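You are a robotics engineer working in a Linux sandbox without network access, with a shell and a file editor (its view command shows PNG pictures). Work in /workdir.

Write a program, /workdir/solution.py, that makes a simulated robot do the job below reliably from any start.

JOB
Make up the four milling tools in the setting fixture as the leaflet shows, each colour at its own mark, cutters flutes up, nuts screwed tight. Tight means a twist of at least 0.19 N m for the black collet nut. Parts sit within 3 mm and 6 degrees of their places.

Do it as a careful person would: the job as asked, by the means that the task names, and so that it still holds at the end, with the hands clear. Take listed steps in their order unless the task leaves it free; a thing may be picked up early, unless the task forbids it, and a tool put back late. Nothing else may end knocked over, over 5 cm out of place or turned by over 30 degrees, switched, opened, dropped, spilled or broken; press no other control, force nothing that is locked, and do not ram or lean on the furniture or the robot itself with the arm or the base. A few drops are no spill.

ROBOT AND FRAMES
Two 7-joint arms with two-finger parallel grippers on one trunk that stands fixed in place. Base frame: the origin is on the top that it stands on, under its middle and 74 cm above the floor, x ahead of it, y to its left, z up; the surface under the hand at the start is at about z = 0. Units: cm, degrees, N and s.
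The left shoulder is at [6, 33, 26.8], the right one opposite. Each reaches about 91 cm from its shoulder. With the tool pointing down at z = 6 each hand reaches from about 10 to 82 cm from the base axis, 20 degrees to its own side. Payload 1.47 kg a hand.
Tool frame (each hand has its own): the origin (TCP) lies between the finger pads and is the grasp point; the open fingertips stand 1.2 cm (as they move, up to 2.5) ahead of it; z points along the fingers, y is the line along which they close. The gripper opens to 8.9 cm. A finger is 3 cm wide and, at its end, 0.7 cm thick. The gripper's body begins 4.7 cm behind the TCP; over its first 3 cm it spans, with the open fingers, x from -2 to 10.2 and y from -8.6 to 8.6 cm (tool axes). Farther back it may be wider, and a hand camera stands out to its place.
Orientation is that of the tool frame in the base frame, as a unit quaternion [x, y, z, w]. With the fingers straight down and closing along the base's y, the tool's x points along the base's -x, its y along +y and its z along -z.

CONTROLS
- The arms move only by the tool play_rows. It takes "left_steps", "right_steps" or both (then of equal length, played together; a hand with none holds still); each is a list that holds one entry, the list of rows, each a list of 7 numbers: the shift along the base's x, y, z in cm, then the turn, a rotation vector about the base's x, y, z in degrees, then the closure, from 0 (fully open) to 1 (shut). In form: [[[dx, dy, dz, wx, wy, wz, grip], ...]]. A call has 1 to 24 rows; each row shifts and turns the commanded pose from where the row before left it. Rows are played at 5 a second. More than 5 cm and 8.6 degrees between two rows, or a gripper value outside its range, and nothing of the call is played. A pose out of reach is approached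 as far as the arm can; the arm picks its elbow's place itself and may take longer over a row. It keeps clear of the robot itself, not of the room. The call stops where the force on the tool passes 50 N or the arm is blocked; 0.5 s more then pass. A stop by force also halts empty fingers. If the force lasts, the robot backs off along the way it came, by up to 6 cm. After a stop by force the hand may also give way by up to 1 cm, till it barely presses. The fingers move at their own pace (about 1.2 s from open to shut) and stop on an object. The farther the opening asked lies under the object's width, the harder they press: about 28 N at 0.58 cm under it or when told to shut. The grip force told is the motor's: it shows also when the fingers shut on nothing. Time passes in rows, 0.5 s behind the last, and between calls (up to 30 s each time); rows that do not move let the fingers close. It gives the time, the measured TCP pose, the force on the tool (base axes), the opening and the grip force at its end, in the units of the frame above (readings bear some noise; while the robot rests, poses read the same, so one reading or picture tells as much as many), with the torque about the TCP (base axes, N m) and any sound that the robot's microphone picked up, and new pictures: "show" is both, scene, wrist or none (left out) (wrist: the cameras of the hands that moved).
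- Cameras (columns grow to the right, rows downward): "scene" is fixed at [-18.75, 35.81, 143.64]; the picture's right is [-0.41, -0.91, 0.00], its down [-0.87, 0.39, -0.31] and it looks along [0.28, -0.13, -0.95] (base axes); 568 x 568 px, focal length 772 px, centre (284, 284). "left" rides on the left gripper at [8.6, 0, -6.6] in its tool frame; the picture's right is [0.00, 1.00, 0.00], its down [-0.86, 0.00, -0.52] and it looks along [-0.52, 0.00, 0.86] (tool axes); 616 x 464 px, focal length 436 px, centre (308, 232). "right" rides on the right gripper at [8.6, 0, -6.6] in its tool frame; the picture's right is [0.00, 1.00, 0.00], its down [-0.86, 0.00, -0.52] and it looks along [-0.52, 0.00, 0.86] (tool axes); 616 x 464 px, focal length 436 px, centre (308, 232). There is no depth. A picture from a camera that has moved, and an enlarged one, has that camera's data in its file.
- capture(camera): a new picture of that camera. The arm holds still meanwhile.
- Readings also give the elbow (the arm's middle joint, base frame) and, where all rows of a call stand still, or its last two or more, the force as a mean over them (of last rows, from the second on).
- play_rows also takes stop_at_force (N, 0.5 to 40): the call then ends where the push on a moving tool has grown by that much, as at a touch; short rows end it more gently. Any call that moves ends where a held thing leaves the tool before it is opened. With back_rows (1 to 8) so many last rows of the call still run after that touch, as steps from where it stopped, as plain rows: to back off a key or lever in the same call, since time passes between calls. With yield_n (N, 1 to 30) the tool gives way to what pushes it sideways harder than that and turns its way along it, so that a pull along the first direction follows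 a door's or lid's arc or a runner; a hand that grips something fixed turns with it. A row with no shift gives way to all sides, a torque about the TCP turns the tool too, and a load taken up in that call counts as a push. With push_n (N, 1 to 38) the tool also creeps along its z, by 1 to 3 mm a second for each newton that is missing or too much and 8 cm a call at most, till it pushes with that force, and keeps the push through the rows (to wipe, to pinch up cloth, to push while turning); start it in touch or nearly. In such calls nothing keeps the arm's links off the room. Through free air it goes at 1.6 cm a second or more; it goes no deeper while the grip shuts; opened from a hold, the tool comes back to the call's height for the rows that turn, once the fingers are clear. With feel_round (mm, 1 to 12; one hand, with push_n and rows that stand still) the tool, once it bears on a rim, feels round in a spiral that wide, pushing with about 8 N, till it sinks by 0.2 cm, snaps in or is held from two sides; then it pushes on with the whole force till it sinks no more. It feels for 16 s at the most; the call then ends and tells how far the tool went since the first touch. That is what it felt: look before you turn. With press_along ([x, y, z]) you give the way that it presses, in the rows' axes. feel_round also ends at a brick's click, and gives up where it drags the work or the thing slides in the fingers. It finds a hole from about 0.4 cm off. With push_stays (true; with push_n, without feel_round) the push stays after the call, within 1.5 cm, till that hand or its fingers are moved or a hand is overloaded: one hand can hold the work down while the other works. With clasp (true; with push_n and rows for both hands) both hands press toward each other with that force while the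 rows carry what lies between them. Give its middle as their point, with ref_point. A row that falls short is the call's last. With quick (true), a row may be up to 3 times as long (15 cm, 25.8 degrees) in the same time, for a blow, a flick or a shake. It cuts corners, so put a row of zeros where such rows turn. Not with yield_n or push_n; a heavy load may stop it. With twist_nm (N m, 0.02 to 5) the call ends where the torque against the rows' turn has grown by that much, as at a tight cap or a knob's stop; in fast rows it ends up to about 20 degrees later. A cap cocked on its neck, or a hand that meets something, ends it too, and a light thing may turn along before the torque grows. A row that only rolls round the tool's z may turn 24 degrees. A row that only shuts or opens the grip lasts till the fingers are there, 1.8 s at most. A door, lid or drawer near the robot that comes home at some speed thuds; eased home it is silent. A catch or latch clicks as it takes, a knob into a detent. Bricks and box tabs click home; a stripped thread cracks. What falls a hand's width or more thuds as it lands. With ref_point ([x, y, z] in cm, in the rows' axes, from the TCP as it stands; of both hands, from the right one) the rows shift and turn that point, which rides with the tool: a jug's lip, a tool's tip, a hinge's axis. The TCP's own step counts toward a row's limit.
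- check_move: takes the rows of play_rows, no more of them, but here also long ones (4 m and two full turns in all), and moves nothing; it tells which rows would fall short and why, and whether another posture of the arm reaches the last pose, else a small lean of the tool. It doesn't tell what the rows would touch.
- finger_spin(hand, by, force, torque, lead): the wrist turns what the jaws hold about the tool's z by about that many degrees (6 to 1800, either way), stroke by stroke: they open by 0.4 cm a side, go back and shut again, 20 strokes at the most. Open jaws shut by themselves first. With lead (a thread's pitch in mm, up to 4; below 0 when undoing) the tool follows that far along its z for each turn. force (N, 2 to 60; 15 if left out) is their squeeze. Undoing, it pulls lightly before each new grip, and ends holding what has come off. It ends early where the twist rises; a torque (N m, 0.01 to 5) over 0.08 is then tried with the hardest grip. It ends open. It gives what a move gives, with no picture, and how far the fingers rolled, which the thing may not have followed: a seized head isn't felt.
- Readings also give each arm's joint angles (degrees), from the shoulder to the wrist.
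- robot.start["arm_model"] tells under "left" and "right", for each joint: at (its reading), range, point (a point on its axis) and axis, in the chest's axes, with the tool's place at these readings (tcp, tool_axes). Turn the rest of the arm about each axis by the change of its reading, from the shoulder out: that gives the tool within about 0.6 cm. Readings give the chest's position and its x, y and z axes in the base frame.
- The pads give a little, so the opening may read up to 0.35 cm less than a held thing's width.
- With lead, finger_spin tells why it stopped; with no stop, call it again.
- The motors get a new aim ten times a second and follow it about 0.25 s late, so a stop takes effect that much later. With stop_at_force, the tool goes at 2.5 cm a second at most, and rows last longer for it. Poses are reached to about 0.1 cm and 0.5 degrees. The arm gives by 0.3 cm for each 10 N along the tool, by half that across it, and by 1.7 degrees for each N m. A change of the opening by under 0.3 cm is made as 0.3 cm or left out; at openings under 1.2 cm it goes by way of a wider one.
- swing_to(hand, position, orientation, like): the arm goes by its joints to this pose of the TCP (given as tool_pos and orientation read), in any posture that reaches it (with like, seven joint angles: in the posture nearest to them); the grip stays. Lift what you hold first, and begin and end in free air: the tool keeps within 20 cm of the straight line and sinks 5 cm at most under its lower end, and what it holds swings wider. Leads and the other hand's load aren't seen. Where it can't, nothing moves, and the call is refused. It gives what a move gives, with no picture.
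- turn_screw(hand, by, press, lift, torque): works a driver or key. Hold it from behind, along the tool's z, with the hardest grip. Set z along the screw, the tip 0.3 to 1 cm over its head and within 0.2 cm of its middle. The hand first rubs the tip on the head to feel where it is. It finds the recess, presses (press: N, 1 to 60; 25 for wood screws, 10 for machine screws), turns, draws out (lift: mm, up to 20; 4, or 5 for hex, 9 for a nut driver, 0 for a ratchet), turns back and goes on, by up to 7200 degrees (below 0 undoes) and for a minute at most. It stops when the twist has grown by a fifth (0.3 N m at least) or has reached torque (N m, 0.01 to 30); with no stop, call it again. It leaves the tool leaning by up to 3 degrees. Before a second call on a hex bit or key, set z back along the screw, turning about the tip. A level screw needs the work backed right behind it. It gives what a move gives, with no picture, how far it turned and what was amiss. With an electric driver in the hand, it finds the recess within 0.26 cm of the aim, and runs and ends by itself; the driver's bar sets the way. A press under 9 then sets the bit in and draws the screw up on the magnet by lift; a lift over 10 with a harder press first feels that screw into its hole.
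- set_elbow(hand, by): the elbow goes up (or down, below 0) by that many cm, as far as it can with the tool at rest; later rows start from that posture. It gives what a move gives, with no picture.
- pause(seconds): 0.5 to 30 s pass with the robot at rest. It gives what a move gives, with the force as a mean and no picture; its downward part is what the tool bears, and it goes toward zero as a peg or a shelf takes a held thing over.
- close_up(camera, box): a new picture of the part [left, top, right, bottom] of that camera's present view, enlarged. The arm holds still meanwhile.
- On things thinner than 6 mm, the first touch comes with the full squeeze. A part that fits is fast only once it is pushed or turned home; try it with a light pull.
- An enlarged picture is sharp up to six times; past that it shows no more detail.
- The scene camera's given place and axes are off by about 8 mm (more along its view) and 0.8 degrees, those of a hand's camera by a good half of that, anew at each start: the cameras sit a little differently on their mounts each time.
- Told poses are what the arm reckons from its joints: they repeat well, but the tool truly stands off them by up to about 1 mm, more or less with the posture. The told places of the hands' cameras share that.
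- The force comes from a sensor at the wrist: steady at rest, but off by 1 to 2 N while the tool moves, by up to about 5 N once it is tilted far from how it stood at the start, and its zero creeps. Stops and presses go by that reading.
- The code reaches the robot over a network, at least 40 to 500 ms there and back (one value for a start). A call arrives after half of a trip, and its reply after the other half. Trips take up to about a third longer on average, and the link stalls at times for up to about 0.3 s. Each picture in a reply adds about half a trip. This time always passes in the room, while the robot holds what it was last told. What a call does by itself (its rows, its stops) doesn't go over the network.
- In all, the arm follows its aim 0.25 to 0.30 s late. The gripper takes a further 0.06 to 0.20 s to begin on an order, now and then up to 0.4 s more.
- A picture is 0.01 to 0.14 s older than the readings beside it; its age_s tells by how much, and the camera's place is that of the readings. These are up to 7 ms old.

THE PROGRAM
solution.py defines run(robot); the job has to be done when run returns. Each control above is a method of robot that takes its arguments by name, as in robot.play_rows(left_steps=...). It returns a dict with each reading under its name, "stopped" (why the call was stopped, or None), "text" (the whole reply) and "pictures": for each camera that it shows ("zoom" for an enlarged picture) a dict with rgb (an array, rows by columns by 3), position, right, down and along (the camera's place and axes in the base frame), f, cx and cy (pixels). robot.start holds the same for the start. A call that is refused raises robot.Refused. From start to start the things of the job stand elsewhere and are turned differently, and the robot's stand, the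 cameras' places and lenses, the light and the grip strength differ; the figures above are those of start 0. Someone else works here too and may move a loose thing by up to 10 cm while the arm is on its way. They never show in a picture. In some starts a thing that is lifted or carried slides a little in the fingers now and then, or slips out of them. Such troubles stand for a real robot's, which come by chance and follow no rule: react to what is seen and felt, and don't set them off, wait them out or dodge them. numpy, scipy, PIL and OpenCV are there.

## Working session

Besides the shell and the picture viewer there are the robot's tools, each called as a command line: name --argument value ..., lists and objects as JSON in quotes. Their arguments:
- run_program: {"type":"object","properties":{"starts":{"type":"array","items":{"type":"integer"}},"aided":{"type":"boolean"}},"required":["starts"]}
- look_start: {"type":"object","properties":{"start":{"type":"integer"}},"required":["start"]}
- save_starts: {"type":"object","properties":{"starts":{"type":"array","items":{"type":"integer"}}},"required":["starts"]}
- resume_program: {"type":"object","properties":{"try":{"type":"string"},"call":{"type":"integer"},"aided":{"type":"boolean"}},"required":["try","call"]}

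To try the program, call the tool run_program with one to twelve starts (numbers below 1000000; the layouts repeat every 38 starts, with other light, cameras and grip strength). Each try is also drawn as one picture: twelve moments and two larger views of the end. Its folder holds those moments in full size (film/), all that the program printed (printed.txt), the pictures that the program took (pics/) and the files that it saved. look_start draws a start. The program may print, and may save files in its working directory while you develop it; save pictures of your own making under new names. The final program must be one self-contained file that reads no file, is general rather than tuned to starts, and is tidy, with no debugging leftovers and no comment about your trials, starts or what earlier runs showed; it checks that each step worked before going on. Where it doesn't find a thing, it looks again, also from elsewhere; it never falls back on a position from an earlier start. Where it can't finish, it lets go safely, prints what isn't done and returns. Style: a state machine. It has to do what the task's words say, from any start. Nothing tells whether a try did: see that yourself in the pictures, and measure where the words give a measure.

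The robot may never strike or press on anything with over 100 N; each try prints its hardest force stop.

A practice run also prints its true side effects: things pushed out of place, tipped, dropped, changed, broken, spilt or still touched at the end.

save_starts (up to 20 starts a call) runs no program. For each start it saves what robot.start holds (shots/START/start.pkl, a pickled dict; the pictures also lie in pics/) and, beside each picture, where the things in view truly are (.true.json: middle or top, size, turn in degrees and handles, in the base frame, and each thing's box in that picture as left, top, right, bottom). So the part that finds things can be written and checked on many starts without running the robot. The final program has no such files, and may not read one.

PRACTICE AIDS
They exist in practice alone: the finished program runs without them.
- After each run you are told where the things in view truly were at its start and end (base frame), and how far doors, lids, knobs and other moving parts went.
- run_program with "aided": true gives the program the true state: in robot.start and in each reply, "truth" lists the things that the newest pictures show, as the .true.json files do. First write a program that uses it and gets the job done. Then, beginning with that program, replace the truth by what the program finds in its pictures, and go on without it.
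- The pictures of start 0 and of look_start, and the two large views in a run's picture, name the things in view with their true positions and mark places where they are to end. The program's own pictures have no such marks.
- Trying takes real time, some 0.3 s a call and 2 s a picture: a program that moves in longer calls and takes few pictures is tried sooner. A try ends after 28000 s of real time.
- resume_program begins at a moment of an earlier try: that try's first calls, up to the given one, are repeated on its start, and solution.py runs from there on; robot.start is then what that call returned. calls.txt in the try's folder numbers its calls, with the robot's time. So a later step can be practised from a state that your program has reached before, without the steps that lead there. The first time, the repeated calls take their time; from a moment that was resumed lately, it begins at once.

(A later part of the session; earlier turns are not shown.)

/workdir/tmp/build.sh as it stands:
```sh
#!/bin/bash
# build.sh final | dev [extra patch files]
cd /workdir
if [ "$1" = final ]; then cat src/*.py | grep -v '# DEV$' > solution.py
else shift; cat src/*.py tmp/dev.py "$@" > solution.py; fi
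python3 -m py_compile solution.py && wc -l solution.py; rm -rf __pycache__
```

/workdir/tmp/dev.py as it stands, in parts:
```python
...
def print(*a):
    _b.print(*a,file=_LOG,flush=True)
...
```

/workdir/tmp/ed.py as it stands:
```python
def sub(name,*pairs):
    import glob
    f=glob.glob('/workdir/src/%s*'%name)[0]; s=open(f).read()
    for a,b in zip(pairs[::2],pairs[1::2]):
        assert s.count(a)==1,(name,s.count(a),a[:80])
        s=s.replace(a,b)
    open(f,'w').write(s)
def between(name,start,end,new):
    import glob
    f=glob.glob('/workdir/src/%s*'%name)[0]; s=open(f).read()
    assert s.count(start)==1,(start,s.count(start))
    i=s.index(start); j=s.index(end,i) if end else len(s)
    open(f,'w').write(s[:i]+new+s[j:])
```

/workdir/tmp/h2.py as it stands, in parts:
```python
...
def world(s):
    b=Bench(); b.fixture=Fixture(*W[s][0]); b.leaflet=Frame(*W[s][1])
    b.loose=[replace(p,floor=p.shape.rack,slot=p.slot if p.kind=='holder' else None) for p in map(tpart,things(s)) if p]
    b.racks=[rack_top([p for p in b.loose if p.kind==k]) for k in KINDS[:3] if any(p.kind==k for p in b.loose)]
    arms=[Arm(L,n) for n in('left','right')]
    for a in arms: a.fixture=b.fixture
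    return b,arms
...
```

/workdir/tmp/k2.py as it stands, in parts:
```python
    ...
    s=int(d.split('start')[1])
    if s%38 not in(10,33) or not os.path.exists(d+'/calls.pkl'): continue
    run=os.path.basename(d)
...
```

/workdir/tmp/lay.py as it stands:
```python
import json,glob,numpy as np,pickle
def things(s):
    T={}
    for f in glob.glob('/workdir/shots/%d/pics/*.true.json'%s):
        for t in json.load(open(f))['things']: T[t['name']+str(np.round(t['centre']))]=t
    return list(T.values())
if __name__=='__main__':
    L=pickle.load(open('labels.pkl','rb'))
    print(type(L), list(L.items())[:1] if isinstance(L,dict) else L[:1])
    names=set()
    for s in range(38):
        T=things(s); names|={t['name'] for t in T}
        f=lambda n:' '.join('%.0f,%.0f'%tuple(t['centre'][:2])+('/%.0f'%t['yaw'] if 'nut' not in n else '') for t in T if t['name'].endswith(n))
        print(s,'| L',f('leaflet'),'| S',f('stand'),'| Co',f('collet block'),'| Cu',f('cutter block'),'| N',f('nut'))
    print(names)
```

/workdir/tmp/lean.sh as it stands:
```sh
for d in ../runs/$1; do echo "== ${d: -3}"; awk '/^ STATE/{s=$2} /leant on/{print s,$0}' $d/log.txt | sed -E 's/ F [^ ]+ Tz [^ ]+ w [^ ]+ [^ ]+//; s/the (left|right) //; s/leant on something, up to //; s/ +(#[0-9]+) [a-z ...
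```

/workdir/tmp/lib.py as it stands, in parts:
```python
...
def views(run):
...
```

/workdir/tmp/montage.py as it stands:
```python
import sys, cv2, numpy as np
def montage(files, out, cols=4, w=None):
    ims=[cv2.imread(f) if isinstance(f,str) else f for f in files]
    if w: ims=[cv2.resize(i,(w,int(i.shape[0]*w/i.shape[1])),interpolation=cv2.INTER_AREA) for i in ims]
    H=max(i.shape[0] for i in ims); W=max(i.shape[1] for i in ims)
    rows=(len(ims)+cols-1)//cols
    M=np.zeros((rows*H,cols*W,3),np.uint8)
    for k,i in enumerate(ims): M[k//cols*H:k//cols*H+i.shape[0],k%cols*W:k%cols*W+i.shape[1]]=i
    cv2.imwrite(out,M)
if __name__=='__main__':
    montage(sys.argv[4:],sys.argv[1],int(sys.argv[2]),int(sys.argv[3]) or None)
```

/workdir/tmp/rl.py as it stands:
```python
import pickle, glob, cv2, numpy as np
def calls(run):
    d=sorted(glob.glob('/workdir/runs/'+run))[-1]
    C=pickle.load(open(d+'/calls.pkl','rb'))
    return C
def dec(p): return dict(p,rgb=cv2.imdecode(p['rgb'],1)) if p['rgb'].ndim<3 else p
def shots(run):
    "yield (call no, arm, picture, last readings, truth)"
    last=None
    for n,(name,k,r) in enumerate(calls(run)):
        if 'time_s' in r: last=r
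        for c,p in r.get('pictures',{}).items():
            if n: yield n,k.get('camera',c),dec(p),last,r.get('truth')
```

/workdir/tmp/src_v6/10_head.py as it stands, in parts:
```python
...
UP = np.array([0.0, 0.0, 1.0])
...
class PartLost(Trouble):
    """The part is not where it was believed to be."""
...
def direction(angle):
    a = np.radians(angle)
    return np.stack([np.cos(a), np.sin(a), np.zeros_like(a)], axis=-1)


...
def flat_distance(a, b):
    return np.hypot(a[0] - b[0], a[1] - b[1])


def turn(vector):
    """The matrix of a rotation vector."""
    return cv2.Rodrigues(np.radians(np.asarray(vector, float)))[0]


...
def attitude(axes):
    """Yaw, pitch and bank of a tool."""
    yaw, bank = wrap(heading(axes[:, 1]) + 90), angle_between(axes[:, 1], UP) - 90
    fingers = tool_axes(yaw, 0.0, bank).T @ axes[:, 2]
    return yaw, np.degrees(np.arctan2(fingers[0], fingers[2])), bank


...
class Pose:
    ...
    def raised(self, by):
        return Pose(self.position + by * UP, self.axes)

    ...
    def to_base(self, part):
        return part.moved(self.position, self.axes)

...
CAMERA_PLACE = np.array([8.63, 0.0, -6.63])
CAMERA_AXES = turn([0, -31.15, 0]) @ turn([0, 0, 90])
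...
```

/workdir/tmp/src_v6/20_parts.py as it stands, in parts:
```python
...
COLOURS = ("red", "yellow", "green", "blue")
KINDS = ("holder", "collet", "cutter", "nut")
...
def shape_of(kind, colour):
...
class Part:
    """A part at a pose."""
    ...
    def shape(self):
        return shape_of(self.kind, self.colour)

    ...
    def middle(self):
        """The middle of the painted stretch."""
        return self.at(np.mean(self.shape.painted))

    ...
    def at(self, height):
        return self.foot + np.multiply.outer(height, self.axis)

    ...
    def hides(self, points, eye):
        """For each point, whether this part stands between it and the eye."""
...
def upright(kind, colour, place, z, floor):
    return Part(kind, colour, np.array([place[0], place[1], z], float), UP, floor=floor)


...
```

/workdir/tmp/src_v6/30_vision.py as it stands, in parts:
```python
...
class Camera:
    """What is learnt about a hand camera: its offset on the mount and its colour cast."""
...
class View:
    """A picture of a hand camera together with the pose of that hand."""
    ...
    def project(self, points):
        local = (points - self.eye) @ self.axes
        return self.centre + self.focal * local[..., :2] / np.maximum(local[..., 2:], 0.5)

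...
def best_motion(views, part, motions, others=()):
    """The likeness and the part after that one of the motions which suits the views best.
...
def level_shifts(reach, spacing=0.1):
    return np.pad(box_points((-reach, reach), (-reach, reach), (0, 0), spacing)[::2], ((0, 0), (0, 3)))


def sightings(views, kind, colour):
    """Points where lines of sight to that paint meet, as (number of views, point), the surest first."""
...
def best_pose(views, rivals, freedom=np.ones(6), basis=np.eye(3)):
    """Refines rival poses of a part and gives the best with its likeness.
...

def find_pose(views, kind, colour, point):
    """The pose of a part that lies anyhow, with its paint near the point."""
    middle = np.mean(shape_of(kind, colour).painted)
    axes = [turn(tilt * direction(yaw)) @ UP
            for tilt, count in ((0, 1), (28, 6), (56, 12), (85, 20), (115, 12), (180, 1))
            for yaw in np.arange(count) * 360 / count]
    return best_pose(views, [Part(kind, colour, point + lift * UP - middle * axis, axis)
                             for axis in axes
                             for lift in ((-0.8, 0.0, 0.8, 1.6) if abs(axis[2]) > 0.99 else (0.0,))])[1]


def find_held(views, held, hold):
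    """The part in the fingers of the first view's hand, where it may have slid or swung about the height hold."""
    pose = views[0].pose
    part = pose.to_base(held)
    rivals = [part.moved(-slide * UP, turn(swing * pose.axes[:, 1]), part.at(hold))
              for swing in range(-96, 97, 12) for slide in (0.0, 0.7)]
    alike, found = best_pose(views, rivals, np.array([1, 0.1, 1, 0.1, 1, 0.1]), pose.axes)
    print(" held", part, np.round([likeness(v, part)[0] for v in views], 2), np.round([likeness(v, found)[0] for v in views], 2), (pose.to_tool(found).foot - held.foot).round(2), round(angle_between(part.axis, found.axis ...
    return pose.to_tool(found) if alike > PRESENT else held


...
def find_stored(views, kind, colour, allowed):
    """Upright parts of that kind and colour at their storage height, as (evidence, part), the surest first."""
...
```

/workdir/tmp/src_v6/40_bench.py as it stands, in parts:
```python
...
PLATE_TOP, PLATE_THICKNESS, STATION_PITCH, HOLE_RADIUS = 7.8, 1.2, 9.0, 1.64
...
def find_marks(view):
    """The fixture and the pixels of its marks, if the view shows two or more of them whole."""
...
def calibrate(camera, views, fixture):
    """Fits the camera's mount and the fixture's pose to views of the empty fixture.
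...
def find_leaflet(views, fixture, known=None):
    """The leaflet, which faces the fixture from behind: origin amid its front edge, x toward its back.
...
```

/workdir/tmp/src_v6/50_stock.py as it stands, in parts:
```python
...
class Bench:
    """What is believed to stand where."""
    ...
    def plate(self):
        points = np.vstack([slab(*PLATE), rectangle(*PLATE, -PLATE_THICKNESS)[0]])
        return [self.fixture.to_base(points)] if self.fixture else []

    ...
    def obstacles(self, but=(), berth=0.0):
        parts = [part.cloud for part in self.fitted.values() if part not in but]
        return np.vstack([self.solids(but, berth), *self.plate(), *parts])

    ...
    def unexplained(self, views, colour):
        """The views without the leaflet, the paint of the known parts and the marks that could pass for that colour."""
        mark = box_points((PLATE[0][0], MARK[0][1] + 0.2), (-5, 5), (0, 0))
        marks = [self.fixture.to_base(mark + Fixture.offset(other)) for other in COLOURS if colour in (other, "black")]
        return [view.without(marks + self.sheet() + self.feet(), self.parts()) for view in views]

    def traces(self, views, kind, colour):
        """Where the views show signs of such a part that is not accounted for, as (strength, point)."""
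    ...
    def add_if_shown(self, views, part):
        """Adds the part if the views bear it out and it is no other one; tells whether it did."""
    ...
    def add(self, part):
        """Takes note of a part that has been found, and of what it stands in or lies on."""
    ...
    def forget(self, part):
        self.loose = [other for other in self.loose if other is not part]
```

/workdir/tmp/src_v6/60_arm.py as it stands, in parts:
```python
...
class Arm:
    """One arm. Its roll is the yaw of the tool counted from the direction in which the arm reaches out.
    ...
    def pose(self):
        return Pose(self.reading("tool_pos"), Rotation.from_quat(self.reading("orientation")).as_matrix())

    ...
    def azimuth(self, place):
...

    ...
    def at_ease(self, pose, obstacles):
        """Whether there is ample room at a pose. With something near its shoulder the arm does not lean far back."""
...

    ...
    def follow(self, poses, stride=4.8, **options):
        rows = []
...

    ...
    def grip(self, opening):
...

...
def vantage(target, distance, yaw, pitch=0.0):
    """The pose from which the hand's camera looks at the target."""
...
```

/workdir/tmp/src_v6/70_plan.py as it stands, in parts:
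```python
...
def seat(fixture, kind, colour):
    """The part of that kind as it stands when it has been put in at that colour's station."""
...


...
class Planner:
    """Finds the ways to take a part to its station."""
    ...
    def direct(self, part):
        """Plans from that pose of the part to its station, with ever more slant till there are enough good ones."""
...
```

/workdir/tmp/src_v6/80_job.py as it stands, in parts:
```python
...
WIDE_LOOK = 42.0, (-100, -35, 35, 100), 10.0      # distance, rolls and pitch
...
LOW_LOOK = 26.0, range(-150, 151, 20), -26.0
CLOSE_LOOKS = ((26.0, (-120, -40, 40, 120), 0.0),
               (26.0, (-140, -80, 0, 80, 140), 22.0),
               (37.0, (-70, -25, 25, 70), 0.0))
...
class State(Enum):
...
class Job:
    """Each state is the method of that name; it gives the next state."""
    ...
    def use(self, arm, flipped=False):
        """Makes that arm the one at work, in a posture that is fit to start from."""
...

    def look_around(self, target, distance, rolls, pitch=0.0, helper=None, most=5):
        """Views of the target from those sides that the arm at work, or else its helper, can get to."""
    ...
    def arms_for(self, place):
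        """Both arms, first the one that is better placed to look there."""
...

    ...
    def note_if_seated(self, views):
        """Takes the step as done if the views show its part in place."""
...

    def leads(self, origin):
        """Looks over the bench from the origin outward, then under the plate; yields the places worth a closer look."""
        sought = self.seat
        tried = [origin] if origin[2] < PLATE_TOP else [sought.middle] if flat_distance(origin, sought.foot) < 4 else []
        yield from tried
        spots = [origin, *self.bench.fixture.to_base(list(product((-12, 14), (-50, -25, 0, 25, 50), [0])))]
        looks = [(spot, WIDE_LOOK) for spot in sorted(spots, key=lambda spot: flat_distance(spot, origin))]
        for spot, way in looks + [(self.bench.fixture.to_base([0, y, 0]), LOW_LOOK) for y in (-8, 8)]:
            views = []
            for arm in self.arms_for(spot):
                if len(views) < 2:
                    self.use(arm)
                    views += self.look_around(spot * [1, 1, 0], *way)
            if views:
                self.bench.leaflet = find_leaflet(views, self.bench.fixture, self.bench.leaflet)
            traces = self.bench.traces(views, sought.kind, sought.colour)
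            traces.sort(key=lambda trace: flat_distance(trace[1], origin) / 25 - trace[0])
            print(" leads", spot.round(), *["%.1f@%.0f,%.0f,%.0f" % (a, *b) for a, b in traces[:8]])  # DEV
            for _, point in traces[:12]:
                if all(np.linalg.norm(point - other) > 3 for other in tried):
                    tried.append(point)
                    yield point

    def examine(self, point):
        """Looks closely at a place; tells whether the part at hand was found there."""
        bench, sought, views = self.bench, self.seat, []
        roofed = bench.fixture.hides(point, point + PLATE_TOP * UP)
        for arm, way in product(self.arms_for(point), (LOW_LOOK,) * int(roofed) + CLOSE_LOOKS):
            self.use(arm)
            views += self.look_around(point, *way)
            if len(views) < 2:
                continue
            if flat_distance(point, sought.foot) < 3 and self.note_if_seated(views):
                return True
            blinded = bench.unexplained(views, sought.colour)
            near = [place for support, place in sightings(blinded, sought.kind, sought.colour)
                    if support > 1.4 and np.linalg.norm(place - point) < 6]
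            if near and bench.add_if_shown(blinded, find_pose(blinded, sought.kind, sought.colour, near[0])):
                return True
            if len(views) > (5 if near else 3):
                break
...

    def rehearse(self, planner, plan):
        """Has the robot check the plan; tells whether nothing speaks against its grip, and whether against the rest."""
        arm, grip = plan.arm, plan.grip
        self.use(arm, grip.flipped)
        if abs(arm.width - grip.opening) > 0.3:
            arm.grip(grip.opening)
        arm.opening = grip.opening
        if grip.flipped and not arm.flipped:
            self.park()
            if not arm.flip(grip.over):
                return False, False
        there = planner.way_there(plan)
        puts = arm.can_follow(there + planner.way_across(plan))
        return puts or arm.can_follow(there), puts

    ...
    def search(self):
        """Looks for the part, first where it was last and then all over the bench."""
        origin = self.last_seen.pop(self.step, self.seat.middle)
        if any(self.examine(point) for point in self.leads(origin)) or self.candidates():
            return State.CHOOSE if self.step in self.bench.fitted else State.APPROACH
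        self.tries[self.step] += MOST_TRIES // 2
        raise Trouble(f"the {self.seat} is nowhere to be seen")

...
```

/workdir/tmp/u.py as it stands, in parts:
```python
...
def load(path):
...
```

```bash
cd /workdir/tmp; cat > x3.py <<'E'
from h2 import *
import json
from PIL import Image
D='/workdir/runs/056_start618/pics/'
b,arms=world(10)
cams={'left':Camera(),'right':Camera()}
def V(n,opening=8.88):
    j=json.load(open(D+n+'.json')); p={k:np.array(v) if isinstance(v,list) else v for k,v in j.items()}
    p['rgb']=np.array(Image.open(D+n+'.png').convert('RGB'))
    told=np.column_stack([p[k] for k in('right','down','along')]); ax=Rotation.from_matrix(told).as_matrix()@CAMERA_AXES.T
    return View(p,cams[n.split('_')[1]],p['position']-ax@CAMERA_PLACE,opening)
fx,_=find_marks(V('009_left'))
fr,sh=calibrate(cams['right'],[V(n) for n in('030_right','042_right','045_right','047_right')],fx); print(fr,sh)
fl,sh=calibrate(cams['left'],[V(n) for n in('015_left','058_left','060_left','062_left')],fx); print(fl,sh)
b.fixture=fl
for a,f in zip(arms,(fl,fr)): a.fixture=f
true=[p for p in b.loose if p.kind=='cutter' and p.colour=='blue'][0]; print(true.foot)
b.loose=[p for p in b.loose if p.kind=='nut']
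for k,c in product(KINDS[:3],COLOURS):
    if (k,c)!=('cutter','blue'): b.fitted[k,c]=seat(fl,k,c)
for names in (('281_right','283_right'),('483_right','485_right'),('288_left','290_left'),('294_left','296_left','299_left','292_left')):
    vs=[V(n) for n in names]
    b.leaflet=find_leaflet(vs,b.fixture,b.leaflet)
    tr=b.traces(vs,'cutter','blue'); print([(round(a,1),p.round(1)) for a,p in tr])
    for _,pt in tr:
        if flat_distance(pt,true.foot)<4:
            bl=b.unexplained(vs,'blue'); p=find_pose(bl,'cutter','blue',pt); ok=b.add_if_shown(bl,p); print(ok,p.foot,p.tilt)
            if ok:
                p=b.loose[-1]; pl=sorted(Planner(arms,b,p,'blue').direct(p),key=lambda q:q.cost); print(p.floor,[(q.arm.name,round(q.cost,1),np.round(attitude(q.grip.axes))) for q in pl[:3]]); b.forget(p)
            break
    print('stored',[(round(s,2),p.foot) for s,p in find_stored(b.unexplained(vs,'blue'),'cutter','blue',b.open_ground)])
E
python3 x3.py
```

```text
Fixture(origin=array([35.97,  0.04,  7.8 ]), yaw=np.float64(-180.0513403476396)) 0.9427480916030534
Fixture(origin=array([36.01, -0.1 ,  7.8 ]), yaw=np.float64(-180.3411234575274)) 0.9263477600607442
[18.2 30.1  0.8]
 leaflet [  27.5    0.8 -185.3] 0.71 0.62
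[(np.float64(1.9), array([18.1, 30.3,  4.8])), (np.float64(1.9), array([18.2, 30.3,  4.8]))]
 examine blue cutter [18.27 30.33  6.18] 175 [0.66 0.57]
True [18.64 30.4  10.16] 174.51849743498212
2.8 []
stored [(0.94, array([18.  , 30.32,  0.8 ])), (0.3, array([-2.51, 27.77,  0.8 ])), (0.21, array([-2.73, 39.56,  0.8 ]))]
 leaflet [  28.     0.5 -185.9] 0.6 0.22
[(np.float64(1.9), array([18.1, 30.3,  4.8])), (np.float64(1.9), array([18.2, 30.3,  4.8]))]
 examine blue cutter [18.28 30.31  6.32] 175 [0.67 0.62]
True [18.61 30.38 10.3 ] 175.2649475417416
2.8 []
stored [(0.97, array([17.98, 30.24,  0.8 ])), (0.4, array([-2.41, 28.66,  0.8 ])), (0.23, array([-2.81, 39.49,  0.8 ]))]
 leaflet [  16.1   21.1 -158.3] 0.19 0.0
[(np.float64(1.9), array([18. , 29.7,  4.5])), (np.float64(1.9), array([18. , 29.8,  4.6]))]
 examine blue cutter [18.11 30.42  6.14] 171 [0.84 0.66]
True [18.3  31.02 10.09] 170.9149100545834
2.8 []
stored [(0.82, array([18.13, 30.06,  0.8 ])), (0.35, array([ 1.55, 76.35,  0.8 ])), (0.2, array([-1.91, 48.04,  0.8 ]))]
 leaflet [  27.1    1.  -184.3] 0.47 0.47
[(np.float64(2.7), array([37.5, 13.3,  7.9])), (np.float64(2.6), array([37.5, 13.4,  8.2])), (np.float64(2.5), array([37.7, 13.5,  7.9])), (np.float64(1.6), array([35.1, 11.8,  4.8]))]
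stored [(0.16, array([35.19, 12.34,  0.8 ]))]
```

```bash
cd /workdir/tmp; sed -n 1,84p ../src/20_parts.py | grep -v '^$' | sed -n 1,70p; ls -d ../runs/*/calls.pkl | wc -l; ls -d ../runs/*/calls.pkl | tail -60 | sed 's/..\/runs\///;s/\/calls.pkl//' | tr '\n' ' '; nproc
```

```text
# ---------------------------------------------------------------- the parts
COLOURS = ("red", "yellow", "green", "blue")
KINDS = ("holder", "collet", "cutter", "nut")
SHANK = {"red": 0.6, "yellow": 0.8, "green": 1.0, "blue": 1.2}
SLOT_WIDTH = 1.55
NOTCH_EDGE = ((8.6, 2.0), (8.6, 2.15), (8.6, 2.3), (8.6, 2.42), (7.7, 2.25), (7.64, 2.31), (7.58, 2.37), (7.52, 2.43))
@dataclass(frozen=True)
class Shape:
    """A body of revolution. Heights count from its foot."""
    profile: tuple      # (height, radius) from the foot to the top
    painted: tuple      # the heights between which it bears its colour
    bores: tuple        # radii of the openings in its foot and in its top
    hold: float         # height at which it is gripped when it stands
    holds: tuple        # and when it has fallen; by the first it can be put in at once
    stored: float       # z of the foot in its stand or block
    rack: float         # z of the top of that stand or block
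    seated: float       # z of the foot when it has been put in; a nut then rests on the thread
    entry: float        # z of the top of what it goes into or over
    caught: float       # z of the foot under which it is sure to stay in
    @property
    def length(self):
        return self.profile[-1][0]
    @property
    def radius(self):
        return max(r for _, r in self.profile)
    @cached_property
    def balance(self):
        """The height of its centre of mass."""
        heights = np.linspace(0, self.length, 60)
        return np.average(heights, weights=self.radius_at(heights) ** 2)
    @cached_property
    def width(self):
        return 2 * self.radius_at(self.hold)
    def radius_at(self, height):
        heights, radii = np.array(self.profile).T
        return np.interp(height, heights + np.arange(len(heights)) * 1e-5, radii, left=0, right=0)
@cache
def shape_of(kind, colour):
    if kind == "holder":
        profile = ((0, 0.4), (0.25, 0.62), (0.75, 0.62), (1.0, 0.45), (1.8, 0.45), (1.8, 0.8), (2.15, 0.8),
                   (2.15, 0.9), (7.0, 1.58), (7.0, 2.5), (7.45, 2.5), (7.8, 2.15), (8.15, 2.5), (8.6, 2.5),
                   (8.6, 1.8), (10.3, 1.8), (10.4, 1.6), (11.85, 1.6), (12.0, 1.5))
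        return Shape(profile, (8.6, 10.4), (0.0, 1.35), 9.5, (7.9, 10.6, 5.2), 0.8, 7.8, 0.8, 9.0, 3.6)
    if kind == "nut":
        profile = ((0, 2.0), (0.06, 2.1), (2.25, 2.1), (2.6, 1.82))
        return Shape(profile, (0, 2.6), (1.76, 0.95), 1.3, (1.3,), 0.0, 0.0, 12.15, 18.6, 13.6)
    radius = SHANK[colour] / 2
    if kind == "collet":
        profile = ((0, 0.8), (0.13, 0.95), (2.3, 1.24), (3.25, 1.24), (3.4, 1.1))
        return Shape(profile, (2.3, 3.4), (radius, radius + 0.14), 2.7, (3.3, 1.7), 0.58, 1.8, 10.65, 12.8, 11.8)
    profile = ((0, radius - 0.12), (0.11, radius), (4.0, radius), (5.3, radius), (8.0, radius))
    return Shape(profile, (4.0, 5.3), (0.0, 0.0), 6.0, (6.0, 7.6, 4.0, 2.0, 0.4), 0.8, 2.8, 10.6, 14.0, 12.6)
@dataclass(frozen=True, eq=False)
class Part:
    """A part at a pose."""
    kind: str
    colour: str
    foot: np.ndarray
    axis: np.ndarray
    slot: np.ndarray = None     # points along the drive slots of a holder
    floor: float = 0.0          # z of what it stands in or lies on
    def __str__(self):
        return f"{self.colour} {self.kind}"
    @cached_property
    def shape(self):
        return shape_of(self.kind, self.colour)
    @property
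161
040_start275 040_start276 040_start280 040_start285 040_start289 040_start295 041_start295 042_start275 043_start270 044_start304 044_start305 044_start306 044_start307 044_start308 044_start309 044_start310 044_start311 044_start313 044_start314 044_start316 044_start318 045_start319 045_start321 045_start322 045_start323 045_start325 045_start326 045_start327 045_start328 045_start329 045_start330 045_start331 045_start333 046_start345 046_start352 046_start358 046_start362 046_start367 046_start372 046_start375 046_start377 048_start377 049_start375 050_start352 051_start352 052_start457 052_start461 052_start466 052_start469 052_start480 052_start489 053_start457 054_start504 054_start527 054_start542 054_start565 055_start580 055_start583 055_start592 055_start603 2
```

```bash
cd /workdir/tmp; cat > x4.py <<'E'
from lib import *
from lay import things
import sys,builtins
pr=builtins.print; print=lambda *a:None
for run in sys.argv[1:]:
    X=[x for x in views(run) if x['state']=='survey']
    s=int(run.split('start')[1])%38
    parts=[p for p in map(tpart,things(s)) if p and p.kind!='nut']
    o=[]
    for p in parts[1::2] if s%2 else parts[::2]:
        vs=[x['view'] for x in X if (abs(x['view'].project(p.middle)-[308,190])<[280,170]).all()][:2]
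        if len(vs)<2: continue
        c=p.at(np.mean(p.shape.painted))
        near=[q for a,q in sightings(vs,p.kind,p.colour) if a>1.4 and np.linalg.norm(q-c)<3]
        if not near: o.append('%s none'%p); continue
        f=find_pose(vs,p.kind,p.colour,near[0]); a=best_motion(vs,f,np.zeros((1,6)))[0]
        r,st=best_motion(vs,upright(p.kind,p.colour,near[0],p.shape.stored,p.shape.rack),level_shifts(0.9))
        o.append('%s%s dz%.1f t%.0f e%.1f %.2f|%.2f e%.2f'%(p.colour[0],p.kind[:2],near[0][2]-c[2],f.tilt,np.linalg.norm(f.middle-p.middle),a,r,flat_distance(st.foot,p.foot)))
    pr(run[4:],'; '.join(o),flush=True)
E
(python3 x4.py 044_start304 044_start305 044_start306 044_start307 044_start308 > a.txt &  python3 x4.py 044_start309 044_start310 044_start311 044_start313 044_start314 > b.txt; wait; cat a.txt b.txt)
```

```text
start304 rho dz-2.2 t0 e0.1 0.64|0.73 e0.07; rcu dz-0.4 t173 e0.3 0.69|0.71 e0.15; yco dz-0.1 t5 e0.2 0.88|0.89 e0.18; gho dz-1.8 t3 e0.0 0.65|0.74 e0.09; gcu dz-0.7 t176 e0.1 0.66|0.75 e0.12; bco dz-0.2 t7 e0.1 0.88|0.90 e0.06
start305 rco dz-0.1 t9 e0.1 0.82|0.84 e0.05; yho dz-2.2 t3 e0.1 0.60|0.68 e0.04; ycu dz-0.4 t179 e0.4 0.64|0.73 e0.14; gco dz-0.1 t7 e0.2 0.83|0.85 e0.19; bho dz-1.7 t3 e0.1 0.61|0.69 e0.13; bcu dz-0.4 t174 e0.4 0.63|0.67 e0.23
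start306 rho dz-1.9 t3 e0.1 0.59|0.68 e0.09; rcu dz-0.4 t174 e0.2 0.67|0.72 e0.08; yco dz-0.1 t1 e0.1 0.84|0.87 e0.14; gho dz-1.7 t1 e0.1 0.63|0.70 e0.15; gcu dz-0.7 t1 e0.1 0.66|0.76 e0.07; bco dz-0.2 t2 e0.1 0.87|0.89 e0.11
start307 rco dz-0.2 t7 e0.1 0.78|0.83 e0.08; yho dz-1.9 t2 e0.1 0.70|0.76 e0.03; ycu dz-0.2 t0 e0.0 0.64|0.70 e0.08; gco dz-0.2 t7 e0.1 0.80|0.82 e0.04; bho dz-1.5 t1 e0.0 0.63|0.73 e0.05; bcu dz-0.6 t1 e0.1 0.66|0.75 e0.06
start308 rho dz-2.4 t2 e0.1 0.60|0.67 e0.03; rcu dz-0.4 t173 e0.1 0.63|0.67 e0.06; yco dz-0.2 t1 e0.1 0.88|0.90 e0.02; gho dz-1.8 t4 e0.1 0.60|0.67 e0.13; gcu dz-0.6 t176 e0.2 0.65|0.74 e0.04; bco dz-0.2 t8 e0.1 0.88|0.91 e0.07
start309 yco dz-0.1 t1 e0.1 0.88|0.88 e0.11; gho dz-1.7 t2 e0.1 0.61|0.69 e0.07; gcu dz-0.2 t179 e0.2 0.68|0.74 e0.06; bco dz-0.1 t5 e0.1 0.89|0.91 e0.09
start310 rho dz-1.9 t2 e0.1 0.65|0.70 e0.09; rcu dz-0.4 t168 e0.4 0.65|0.68 e0.08; yco dz-0.1 t6 e0.1 0.85|0.86 e0.12; gho dz-2.3 t0 e0.0 0.73|0.75 e0.01; gcu dz-0.7 t178 e0.2 0.65|0.75 e0.03; bco dz-0.2 t6 e0.1 0.87|0.87 e0.08
start311 rco dz-0.1 t4 e0.1 0.84|0.84 e0.11; yho dz-1.9 t2 e0.1 0.59|0.68 e0.18; ycu dz-0.2 t0 e0.1 0.70|0.80 e0.11; gco dz-0.2 t6 e0.1 0.82|0.85 e0.16; bho dz-1.7 t3 e0.1 0.63|0.70 e0.17; bcu dz-0.6 t0 e0.1 0.68|0.82 e0.15
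start313 rco dz-0.1 t7 e0.2 0.79|0.82 e0.11; yho dz-2.1 t2 e0.1 0.61|0.69 e0.10; ycu dz-0.4 t174 e0.3 0.65|0.71 e0.08; gco dz-0.1 t7 e0.3 0.82|0.82 e0.20; bho dz-1.8 t2 e0.1 0.62|0.70 e0.10; bcu dz-0.6 t174 e0.3 0.62|0.68 e0.18
start314 rho dz-2.1 t1 e0.0 0.65|0.73 e0.02; rcu dz-0.2 t179 e0.4 0.63|0.65 e0.14; yco dz-0.1 t2 e0.1 0.86|0.86 e0.08; gho dz-1.7 t2 e0.0 0.67|0.74 e0.08; gcu dz-0.4 t177 e0.3 0.61|0.70 e0.12; bco dz-0.2 t9 e0.2 0.88|0.89 e0.21
```

```bash
cd /workdir/tmp; python3 - <<'E'
from ed import *
between('30','def find_pose(','def find_held(','''def find_pose(views, kind, colour, point):
    """The pose of a part that lies anyhow or stands in its rack, with its paint near the point."""
    shape = shape_of(kind, colour)
    axes = [turn(tilt * direction(yaw)) @ UP
            for tilt, count in ((0, 1), (28, 6), (56, 12), (85, 20), (115, 12), (180, 1))
            for yaw in np.arange(count) * 360 / count]
    alike, fallen = best_pose(views, [Part(kind, colour, point + lift * UP - np.mean(shape.painted) * axis, axis)
                                      for axis in axes
                                      for lift in ((-0.8, 0.0, 0.8, 1.6) if abs(axis[2]) > 0.99 else (0.0,))])
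    as_stored, stored = best_motion(views, upright(kind, colour, point, shape.stored, shape.rack), level_shifts(0.9))
    return stored if shape.rack and as_stored > alike - 0.02 else fallen


''')
between('80','    def leads(','    def rehearse(','''    def leads(self, origin):
        """Looks over the bench from the origin outward, then under the plate.

        Yields the places worth a closer look, each with the views that point to it.
        """
        sought, tried = self.seat, []
        if origin[2] < PLATE_TOP:
            yield origin, []
        elif flat_distance(origin, sought.foot) < 4:
            tried.append(sought.middle)
            yield sought.middle, []
        spots = [origin, *self.bench.fixture.to_base(list(product((-12, 14), (-50, -25, 0, 25, 50), [0])))]
        looks = [(spot, WIDE_LOOK) for spot in sorted(spots, key=lambda spot: flat_distance(spot, origin))]
        for spot, way in looks + [(self.bench.fixture.to_base([0, y, 0]), LOW_LOOK) for y in (-8, 8)]:
            views = []
            for arm in self.arms_for(spot):
                if len(views) < 2:
                    self.use(arm)
                    views += self.look_around(spot * [1, 1, 0], *way)
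            if views:
                self.bench.leaflet = find_leaflet(views, self.bench.fixture, self.bench.leaflet)
            traces = self.bench.traces(views, sought.kind, sought.colour)
            traces.sort(key=lambda trace: flat_distance(trace[1], origin) / 25 - trace[0])
            print(" leads", spot.round(), *["%.1f@%.0f,%.0f,%.0f" % (a, *b) for a, b in traces[:8]])  # DEV
            for _, point in traces[:12]:
                if all(np.linalg.norm(point - other) > 3 for other in tried):
                    tried.append(point)
                    yield point, views

    def recognise(self, views, point):
        """Tells whether the views show signs of the part at hand near the point, and whether it was found by them."""
        kind, colour = self.kind, self.seat.colour
        views = self.bench.unexplained(views, colour)
        for support, place in sightings(views, kind, colour):
            if support > 1.4 and np.linalg.norm(place - point) < 6:
                return True, self.bench.add_if_shown(views, find_pose(views, kind, colour, place))
        return False, False

    def examine(self, point, far_views):
        """Tells whether the part at hand is found at a place; by the far views only where no hand gets closer."""
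        views, roofed = [], self.bench.fixture.hides(point, point + PLATE_TOP * UP)
        for arm, way in product(self.arms_for(point), (LOW_LOOK,) * int(roofed) + CLOSE_LOOKS):
            self.use(arm)
            views += self.look_around(point, *way)
            if len(views) < 2:
                continue
            if flat_distance(point, self.seat.foot) < 3 and self.note_if_seated(views):
                return True
            signs, found = self.recognise(views, point)
            if found or len(views) > (5 if signs else 3):
                return found
        return len(views) < 3 and bool(far_views) and self.recognise(views + far_views, point)[1]

''')
sub('80','any(self.examine(point) for point in self.leads(origin))','any(self.examine(*lead) for lead in self.leads(origin))')
E
cat > x5.py <<'E'
# regression of find_pose on recorded close looks; false positives of the far views
from lib import *
import sys,builtins
pr=builtins.print; print=lambda *a:None
class L: latest={'chest position':[0,0,26.8]}
arms=[Arm(L,n) for n in('left','right')]
for run in sys.argv[1:]:
    X=[x for x in views(run) if x['state']=='search']
    G=[]
    for x in X:
        v=x['view']; ax=v.pose.axes; eye=v.pose.position+ax@CAMERA_PLACE
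        T={d:eye+d*ax@CAMERA_AXES[:,2] for d in(26,37,42)}
        wide=abs(T[42][2])<0.5; t=T[42] if wide else T[26]
        if G and G[-1][0]==wide and np.linalg.norm(G[-1][1]-t)<1: G[-1][2].append(x)
        else: G.append((wide,t,[x]))
    o=[]
    for wide,t,xs in G:
        if len(xs)<2: continue
        x=xs[-1]; b=Bench(); b.fixture=x['fixture']; b.leaflet=x['leaflet']; b.loose=list(x['loose']); b.fitted=x['fitted']
        k=x['kind']; c='black' if k=='nut' else x['colour']; vs=[y['view'] for y in xs]; bl=b.unexplained(vs,c)
        if not wide:
            if k=='nut': continue
            near=[q for a,q in sightings(bl,k,c) if a>1.4 and np.linalg.norm(q-t)<6]
            if not near: continue
            f=find_pose(bl,k,c,near[0])
            if b.add_if_shown(bl,f): o.append('%s%s %s'%(c[0],k[:2],'STORED %s #%d'%(f.middle.round(1),x['n']) if f.floor else 't%.0f'%f.tilt))
        else:
            tried=[]; ob=b.obstacles()
            for _,pt in b.traces(vs,k,c)[:12]:
                if any(np.linalg.norm(pt-q)<3 for q in tried): continue
                tried.append(pt)
                n=sum(a.at_ease(vantage(pt,d,a.azimuth(pt)+r,pi),ob) for d,rolls,pi in CLOSE_LOOKS for r in rolls for a in arms)
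                if n<3:
                    f=find_pose(bl,k,c,pt); ok=b.add_if_shown(bl,f); o.append('far %s%s %s %s'%(c[0],k[:2],pt.round(),'FOUND' if ok else '-'))
    pr(run,'; '.join(o),flush=True)
E
(timeout 500 python3 x5.py 046_start{345,352,358,362} 052_start{457,461,466} 054_start{504,527} > a.txt 2>&1 &  timeout 500 python3 x5.py 046_start{367,372,375,377} 052_start{469,480,489} 054_start{542,565} > b.txt 2>&1; wait; cat a.txt b.txt)
```

```text
 examine red holder [35.01 21.32  2.05] 76 [0.65 0.64 0.63 0.59]
 examine red holder [28.95  8.52  7.72] 0 [0.76 0.75 0.7  0.7 ]
 examine blue holder [42.09 11.9   6.01] 180 [0.75 0.71 0.66 0.64]
 examine blue holder [43.81 40.32  2.14] 75 [0.71 0.69 0.65 0.6 ]
 examine blue holder [ 29.01 -18.41   7.71] 0 [0.76 0.74 0.72 0.7 ]
 examine green collet [ 47.43 -16.66   1.73] 179 [0.9  0.83 0.8  0.79]
 examine green collet [44.22 39.72  1.17] 83 [0.87 0.75 0.73 0.7 ]
 examine blue collet [ 29.82 -31.09   1.7 ] 0 [0.88 0.88 0.87 0.85]
 examine red cutter [ 37.6  -20.12   0.3 ] 90 [0.79 0.76 0.71 0.71]
 examine red cutter [44.03 38.76  0.26] 90 [0.7  0.7  0.69 0.69]
 examine yellow cutter [ 33.97 -11.99   0.37] 90 [0.75 0.71 0.67]
 examine yellow cutter [44.11 38.86  0.43] 90 [0.75 0.72 0.71 0.69]
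 examine blue cutter [ 39.28 -22.51   0.64] 90 [0.75 0.73 0.7  0.67]
046_start345 rho t76; rho t0; bho t180; bho t75; bho t0; gco t179; gco t83; bco t0; rcu t90; rcu t90; ycu t90; ycu t90; bcu t90
 examine yellow holder [ 46.03 -39.52   6.8 ] 0 [0.82 0.81 0.78 0.72]
 examine green holder [47.18 -2.55  2.13] 75 [0.7  0.63 0.62 0.62]
 examine green holder [36.23  4.49  7.74] 1 [0.73 0.7  0.65 0.6 ]
 examine red collet [33.77 32.59  5.75] 0 [0.88 0.87 0.84 0.83]
 examine yellow collet [35.35 25.    1.24] 83 [0.82 0.66 0.65 0.65]
 examine green collet [35.56 34.    3.04] 83 [0.8  0.76 0.74 0.73 0.72 0.72 0.71 0.69]
 examine red cutter [27.5  32.75  0.33] 90 [0.71 0.66]
 examine red cutter [27.25 32.69  0.33] 90 [0.75 0.68]
 examine green cutter [27.7  22.72  0.5 ] 91 [0.7  0.69 0.68 0.66 0.65 0.6  0.58 0.16 0.15 0.03 0.01]
 examine green cutter [35.98  4.34 13.77] 29 [ 0.51 -0.06 -0.06 -0.1 ]
 examine blue cutter [31.94 22.95  1.06] 96 [0.69 0.68 0.65 0.6 ]
046_start352 yho STORED [ 46.  -39.5  10.3] #93; gho t75; gho t1; rco t0; yco t83; gco t83; rcu t90; rcu t90; gcu t91; bcu t96
 examine yellow holder [18.05 20.99  6.8 ] 0 [0.79 0.73]
 examine green holder [ 29.02 -19.45   6.8 ] 0 [0.77 0.77 0.72 0.68]
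 examine red collet [ 39.7  -19.23   1.23] 83 [0.8  0.73 0.56 0.55]
 examine yellow collet [ 33.75 -57.42   2.75] 54 [0.9  0.88 0.76 0.71]
 examine green collet [ 33.18 -41.34   2.71] 49 [0.88 0.87 0.69 0.62]
 examine red cutter [ 33.73 -21.38   0.28] 90 [0.65 0.64 0.36 0.28 0.23 0.21]
 examine red cutter [ 10.94 -15.     0.37] 90 [0.75 0.73 0.7 ]
 examine yellow cutter [ 29.41 -10.83  13.29] 30 [ 0.54 -0.03 -0.04 -0.07]
 examine green cutter [ 37.55 -26.32   0.52] 90 [0.78 0.68 0.65 0.57]
 examine green cutter [44.   28.98  0.48] 91 [0.7  0.69 0.63 0.62]
 examine blue cutter [ 40.09 -32.48   0.63] 90 [0.75 0.71 0.7  0.7 ]
046_start358 yho STORED [18.1 21.  10.3] #82; gho STORED [ 29.  -19.5  10.3] #127; rco t83; yco t54; gco t49; rcu t90; rcu t90; gcu t90; gcu t91; bcu t90
 examine red holder [36.3  28.63  9.91] 75 [0.71 0.68 0.65 0.62]
 examine red holder [29.09 -1.6   7.71] 0 [0.77 0.76 0.76 0.71]
 examine yellow holder [34.42 10.92  2.49] 90 [0.66 0.63 0.61 0.35]
 examine yellow holder [13.51 14.12  2.19] 75 [0.68 0.65 0.61]
 examine yellow holder [19.23 -5.13  2.13] 75 [0.66 0.65 0.61 0.6 ]
 examine green collet [ 33.91 -41.36   2.36] 1 [0.9  0.88 0.86 0.86]
 examine red cutter [25.1  -4.56  8.7 ] 126 [0.68 0.55 0.35 0.24 0.14 0.12 0.09 0.08 0.05]
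 examine red cutter [26.8  -4.67  7.44] 20 [ 0.81  0.29  0.24  0.22  0.21  0.15  0.15  0.   -0.04]
 examine red cutter [26.6  -4.54  7.01] 4 []
 examine yellow cutter [ 50.34 -48.06   4.8 ] 0 [0.74 0.72 0.71 0.69]
 examine green cutter [ 35.36 -26.96   0.56] 90 [0.71 0.64 0.55]
 examine green cutter [13.74 14.36  0.57] 90 [0.67 0.66 0.65]
 examine blue cutter [ 33.76 -30.56   0.64] 91 [0.69 0.68]
 examine blue cutter [ 11.05 -14.93   0.54] 91 [0.7  0.62]
046_start362 rho t75; rho t0; yho t90; yho t75; yho t75; gco t1; ycu STORED [ 50.3 -48.1   5.4] #687; gcu t90; gcu t90; bcu t91; bcu t91
 examine yellow holder [25.13 42.14  2.1 ] 76 [0.66 0.64 0.64 0.61]
 examine yellow holder [29.02 19.44  7.77] 0 [0.77 0.74 0.74 0.69]
 examine green holder [44.19 46.28 10.41] 43 [0.87 0.8  0.66 0.65]
 examine green holder [29.03 10.4   7.75] 0 [0.78 0.76 0.76 0.75]
 examine yellow collet [ 32.46 -11.69   1.26] 83 [0.72 0.71 0.71 0.68]
 examine yellow collet [11.2  59.22  1.25] 83 [0.86 0.78 0.74 0.71]
 examine green collet [48.3  -1.28  1.73] 0 [0.92 0.89 0.87 0.44]
 examine red cutter [33.89 28.11  0.36] 90 [0.76 0.75 0.75 0.74 0.74 0.74 0.73 0.73 0.72 0.72 0.71 0.7  0.7  0.7  0.7  0.7  0.68 0.66]
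 examine yellow cutter [28.98 19.26 13.41] 28 [ 0.55 -0.09 -0.12 -0.14]
 examine green cutter [35.02  2.7   0.53] 90 [0.75 0.67 0.65]
 examine green cutter [11.06 58.97  0.54] 90 [ 0.77  0.75  0.75  0.72  0.    0.    0.   -0.  ]
 examine green cutter [17.25 56.2   0.53] 90 [0.74 0.74 0.7  0.7 ]
 examine blue cutter [11.82 -2.46  0.65] 90 [0.83 0.73]
 examine blue cutter [11.15 59.09  0.66] 90 [0.77 0.76 0.72 0.7 ]
052_start457 yho t76; yho t0; gho t43; gho t0; yco t83; yco t83; gco t0; rcu t90; gcu t90; gcu t90; gcu t90; bcu t90; bcu t90
 examine yellow holder [44.73 43.7   2.16] 75 [0.65 0.65 0.65 0.61]
 examine yellow holder [24.11 24.67  7.74] 0 [0.71 0.67 0.67 0.64]
 examine green holder [18.84  4.07  2.86] 91 [0.39 0.25 0.18 0.17 0.09 0.07]
 examine green holder [18.8  10.81  2.4 ] 80 [0.44 0.4  0.26 0.25 0.24 0.2 ]
 examine red collet [36.21 28.05  1.24] 84 [0.8  0.66 0.66 0.64]
 examine yellow collet [ 30.47 -14.53   1.75] 1 [0.91 0.89 0.89 0.88]
 examine red cutter [ 42.13 -11.78   0.39] 90 [0.79 0.76 0.74 0.72]
 examine red cutter [ 42.84 -15.19   0.36] 90 [0.82 0.79 0.78 0.71]
 examine red cutter [ 3.18 54.82  0.31] 90 [0.79 0.75 0.69 0.67]
 examine yellow cutter [39.58 -1.97  0.45] 90 [0.75 0.73 0.7  0.54]
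 examine blue cutter [23.82  6.35 13.63] 29 [ 0.59 -0.   -0.09 -0.11]
 examine black nut [-9.13 18.3   1.67] 20 [0.67 0.49 0.19 0.  ]
 examine black nut [-8.71 18.13  2.11] 90 [0.89 0.89 0.88]
 examine black nut [-6.24  1.94  5.54] 100 [0.42 0.33 0.18 0.  ]
046_start367 yho t75; yho t0; rco t84; yco t1; rcu t90; rcu t90; rcu t90; ycu t90; far bnu [-9. 19.  0.] -; far bnu [-9. 18.  2.] FOUND; far bnu [-6.  2.  6.] -
 examine red holder [29.1  -1.54  7.73] 0 [ 0.76  0.75  0.74  0.72  0.03  0.02 -0.03 -0.06]
 examine green holder [ 27.48 -22.6   10.3 ] 90 [ 0.64  0.62  0.62  0.6   0.58  0.56  0.55  0.54  0.02  0.01 -0.02 -0.03]
 examine yellow collet [ 29.18 -24.75   9.6 ] 115 [0.76 0.75 0.73 0.44]
 examine yellow collet [13.26 -2.44  1.3 ] 84 [0.85 0.74 0.67]
 examine blue collet [ 21.81 -45.2    1.21] 83 [0.86 0.76 0.68 0.63]
 examine red cutter [ 34.93 -27.97   0.36] 90 [0.76 0.71 0.69 0.08 0.07 0.01]
 examine red cutter [ 34.01 -32.02   0.32] 90 [0.77 0.74]
 examine red cutter [ 33.97 -31.98   0.4 ] 90 [0.74 0.72 0.72 0.67 0.47]
 examine red cutter [ 33.92 -31.68   0.25] 92 [0.7  0.69]
 examine red cutter [ 33.33 -30.39   0.35] 90 [0.72 0.72]
 examine yellow cutter [ 34.04 -18.45   0.44] 90 [0.76 0.74 0.67]
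 examine yellow cutter [10.94 14.28  0.61] 90 [0.71 0.71 0.63]
 examine green cutter [ 44.74 -55.65   4.8 ] 0 [0.77 0.74 0.69 0.66]
 examine blue cutter [ 28.65 -28.2   13.14] 28 [ 0.56 -0.08 -0.09 -0.19]
046_start372 rho t0; gho t90; yco t115; yco t84; bco t83; rcu t90; rcu t90; rcu t90; rcu t92; rcu t90; ycu t90; ycu t90; gcu STORED [ 44.7 -55.6   5.4] #676
 examine yellow holder [ 37.86 -27.81   2.12] 75 [ 0.64  0.63  0.57  0.44  0.07  0.05  0.01 -0.01]
 examine yellow holder [ 37.5  -26.96   2.13] 75 [0.65 0.6  0.52 0.52]
 examine yellow holder [35.94 -4.54  7.75] 0 [0.75 0.73 0.71 0.64]
 examine blue holder [56.29 19.74  2.37] 90 [0.68 0.65 0.61 0.6 ]
 examine blue holder [36.03 13.58  7.75] 0 [0.72 0.71 0.7  0.69]
 examine yellow collet [35.2  29.29  2.28] 0 [0.54 0.53 0.52 0.52 0.51 0.47 0.46 0.45]
 examine yellow collet [30.62 35.49  1.26] 84 [0.73 0.6 ]
 examine yellow collet [ 54.25 -11.61   1.25] 83 [0.81 0.75 0.71 0.61]
 examine blue collet [35.44 32.82  3.03] 82 [0.87 0.77 0.72 0.69]
 examine red cutter [29.38 40.85  2.7 ] 99 [0.7  0.68]
 examine yellow cutter [36.42 -4.34  5.27] 11 []
 examine yellow cutter [24.37 40.95  5.18] 177 [0.67 0.39 0.35 0.25]
 examine yellow cutter [24.44 40.82  4.8 ] 0 [0.59 0.27 0.27 0.18]
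 examine green cutter [52.81 22.46  0.51] 91 [0.81 0.76 0.72 0.65]
 examine blue cutter [36.14 13.62 13.71] 29 [ 0.58  0.   -0.06 -0.07]
046_start375 yho t75; yho t75; yho t0; bho t90; bho t0; yco t84; yco t83; bco t82; rcu t99; gcu t91
 examine red holder [23.94 33.51  6.8 ] 0 [0.78 0.74 0.71 0.62]
 examine blue holder [ 22.51 -15.92   2.39] 90 [0.65 0.64 0.63 0.63 0.62 0.62 0.57 0.55 0.49 0.43 0.42 0.35 0.33]
 examine blue holder [24.01  6.58  7.67] 1 [0.81 0.75 0.61 0.44]
 examine green collet [34.18  6.95  1.74] 180 [0.87 0.86 0.86 0.8 ]
 examine green collet [ 5.25 64.43  1.19] 83 [0.85 0.75 0.74 0.64]
 examine yellow cutter [28.98 17.54  0.48] 89 [ 0.7   0.63  0.58  0.05 -0.01 -0.02]
 examine yellow cutter [28.21 18.03  0.5 ] 90 [0.61 0.61 0.53 0.43]
 examine yellow cutter [ 41.67 -19.31   4.8 ] 0 [ 0.37  0.37  0.35  0.27  0.23  0.23  0.22  0.17 -0.02]
 examine green cutter [ 42.82 -23.06   3.17] 90 [0.72 0.71 0.61 0.56]
 examine green cutter [ 5.96 64.06  0.52] 90 [0.77 0.77 0.74 0.68]
 examine blue cutter [32.98  5.97  0.65] 90 [0.78 0.72 0.7  0.7 ]
 examine blue cutter [ 5.93 64.02  0.64] 90 [0.84 0.71 0.71 0.7 ]
046_start377 rho STORED [23.9 33.5 10.3] #58; bho t90; bho t1; gco t180; gco t83; ycu t89; ycu t90; gcu t90; gcu t90; bcu t90; bcu t90
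```

```bash
cd /workdir; grep -h "examine yellow holder" runs/046_start352/log.txt runs/046_start358/log.txt | head -3; grep -h "examine yellow cutter" runs/046_start362/log.txt | head -2;  grep -h "examine green cutter" runs/046_start372/log.txt | head -2; grep -h "examine red holder" runs/046_start377/log.txt | head -1; grep -h "truth black" runs/046_start367/log.txt | tail -4
cat > tmp/p_lift.py <<'E'
# dev only: lets the part fall back while it is lifted
_RNG=np.random.default_rng(); _go=Arm.go
def go(s,*poses,**o):
    j=_JOB
    if s.held and o.get('stop_at_force')==20 and j.tries[j.step]==1 and (j.kind=='cutter' or flat_distance(s.pose.position,s.base)<17 or _RNG.random()<0.25):
        s.follow([s.pose.raised(_RNG.uniform(0.4,1.2))],stride=0.5)
        s.held=None; s.grip(s.width+1.0)
        raise PartLost('CHAOS %s'%j.seat)
    return _go(s,*poses,**o)
Arm.go=go
def screw(s): s.tight.add(s.colour); return State.CHOOSE
Job.screw=screw
E
tmp/build.sh dev tmp/p_lift.py
```

```text
 examine yellow holder [ 45.98 -39.57   6.81] 0 [0.76 0.76 0.75 0.61]
 examine yellow holder [18.12 21.    6.82] 1 [0.73 0.7 ]
 examine yellow cutter [ 50.3  -48.05   4.85] 0 [0.69 0.67 0.63 0.63]
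 examine green cutter [ 44.69 -55.64   4.84] 0 [0.71 0.68 0.66 0.63]
 truth black collet nut [10.0, -21.9, 1.3] 102.0 0
 truth black collet nut [24.0, 33.5, 13.5] 137.0 0
 truth black collet nut [24.0, 24.5, 13.5] 88.0 0
 truth black collet nut [8.2, -17.3, 2.1] 76.0 90
2326 solution.py
```

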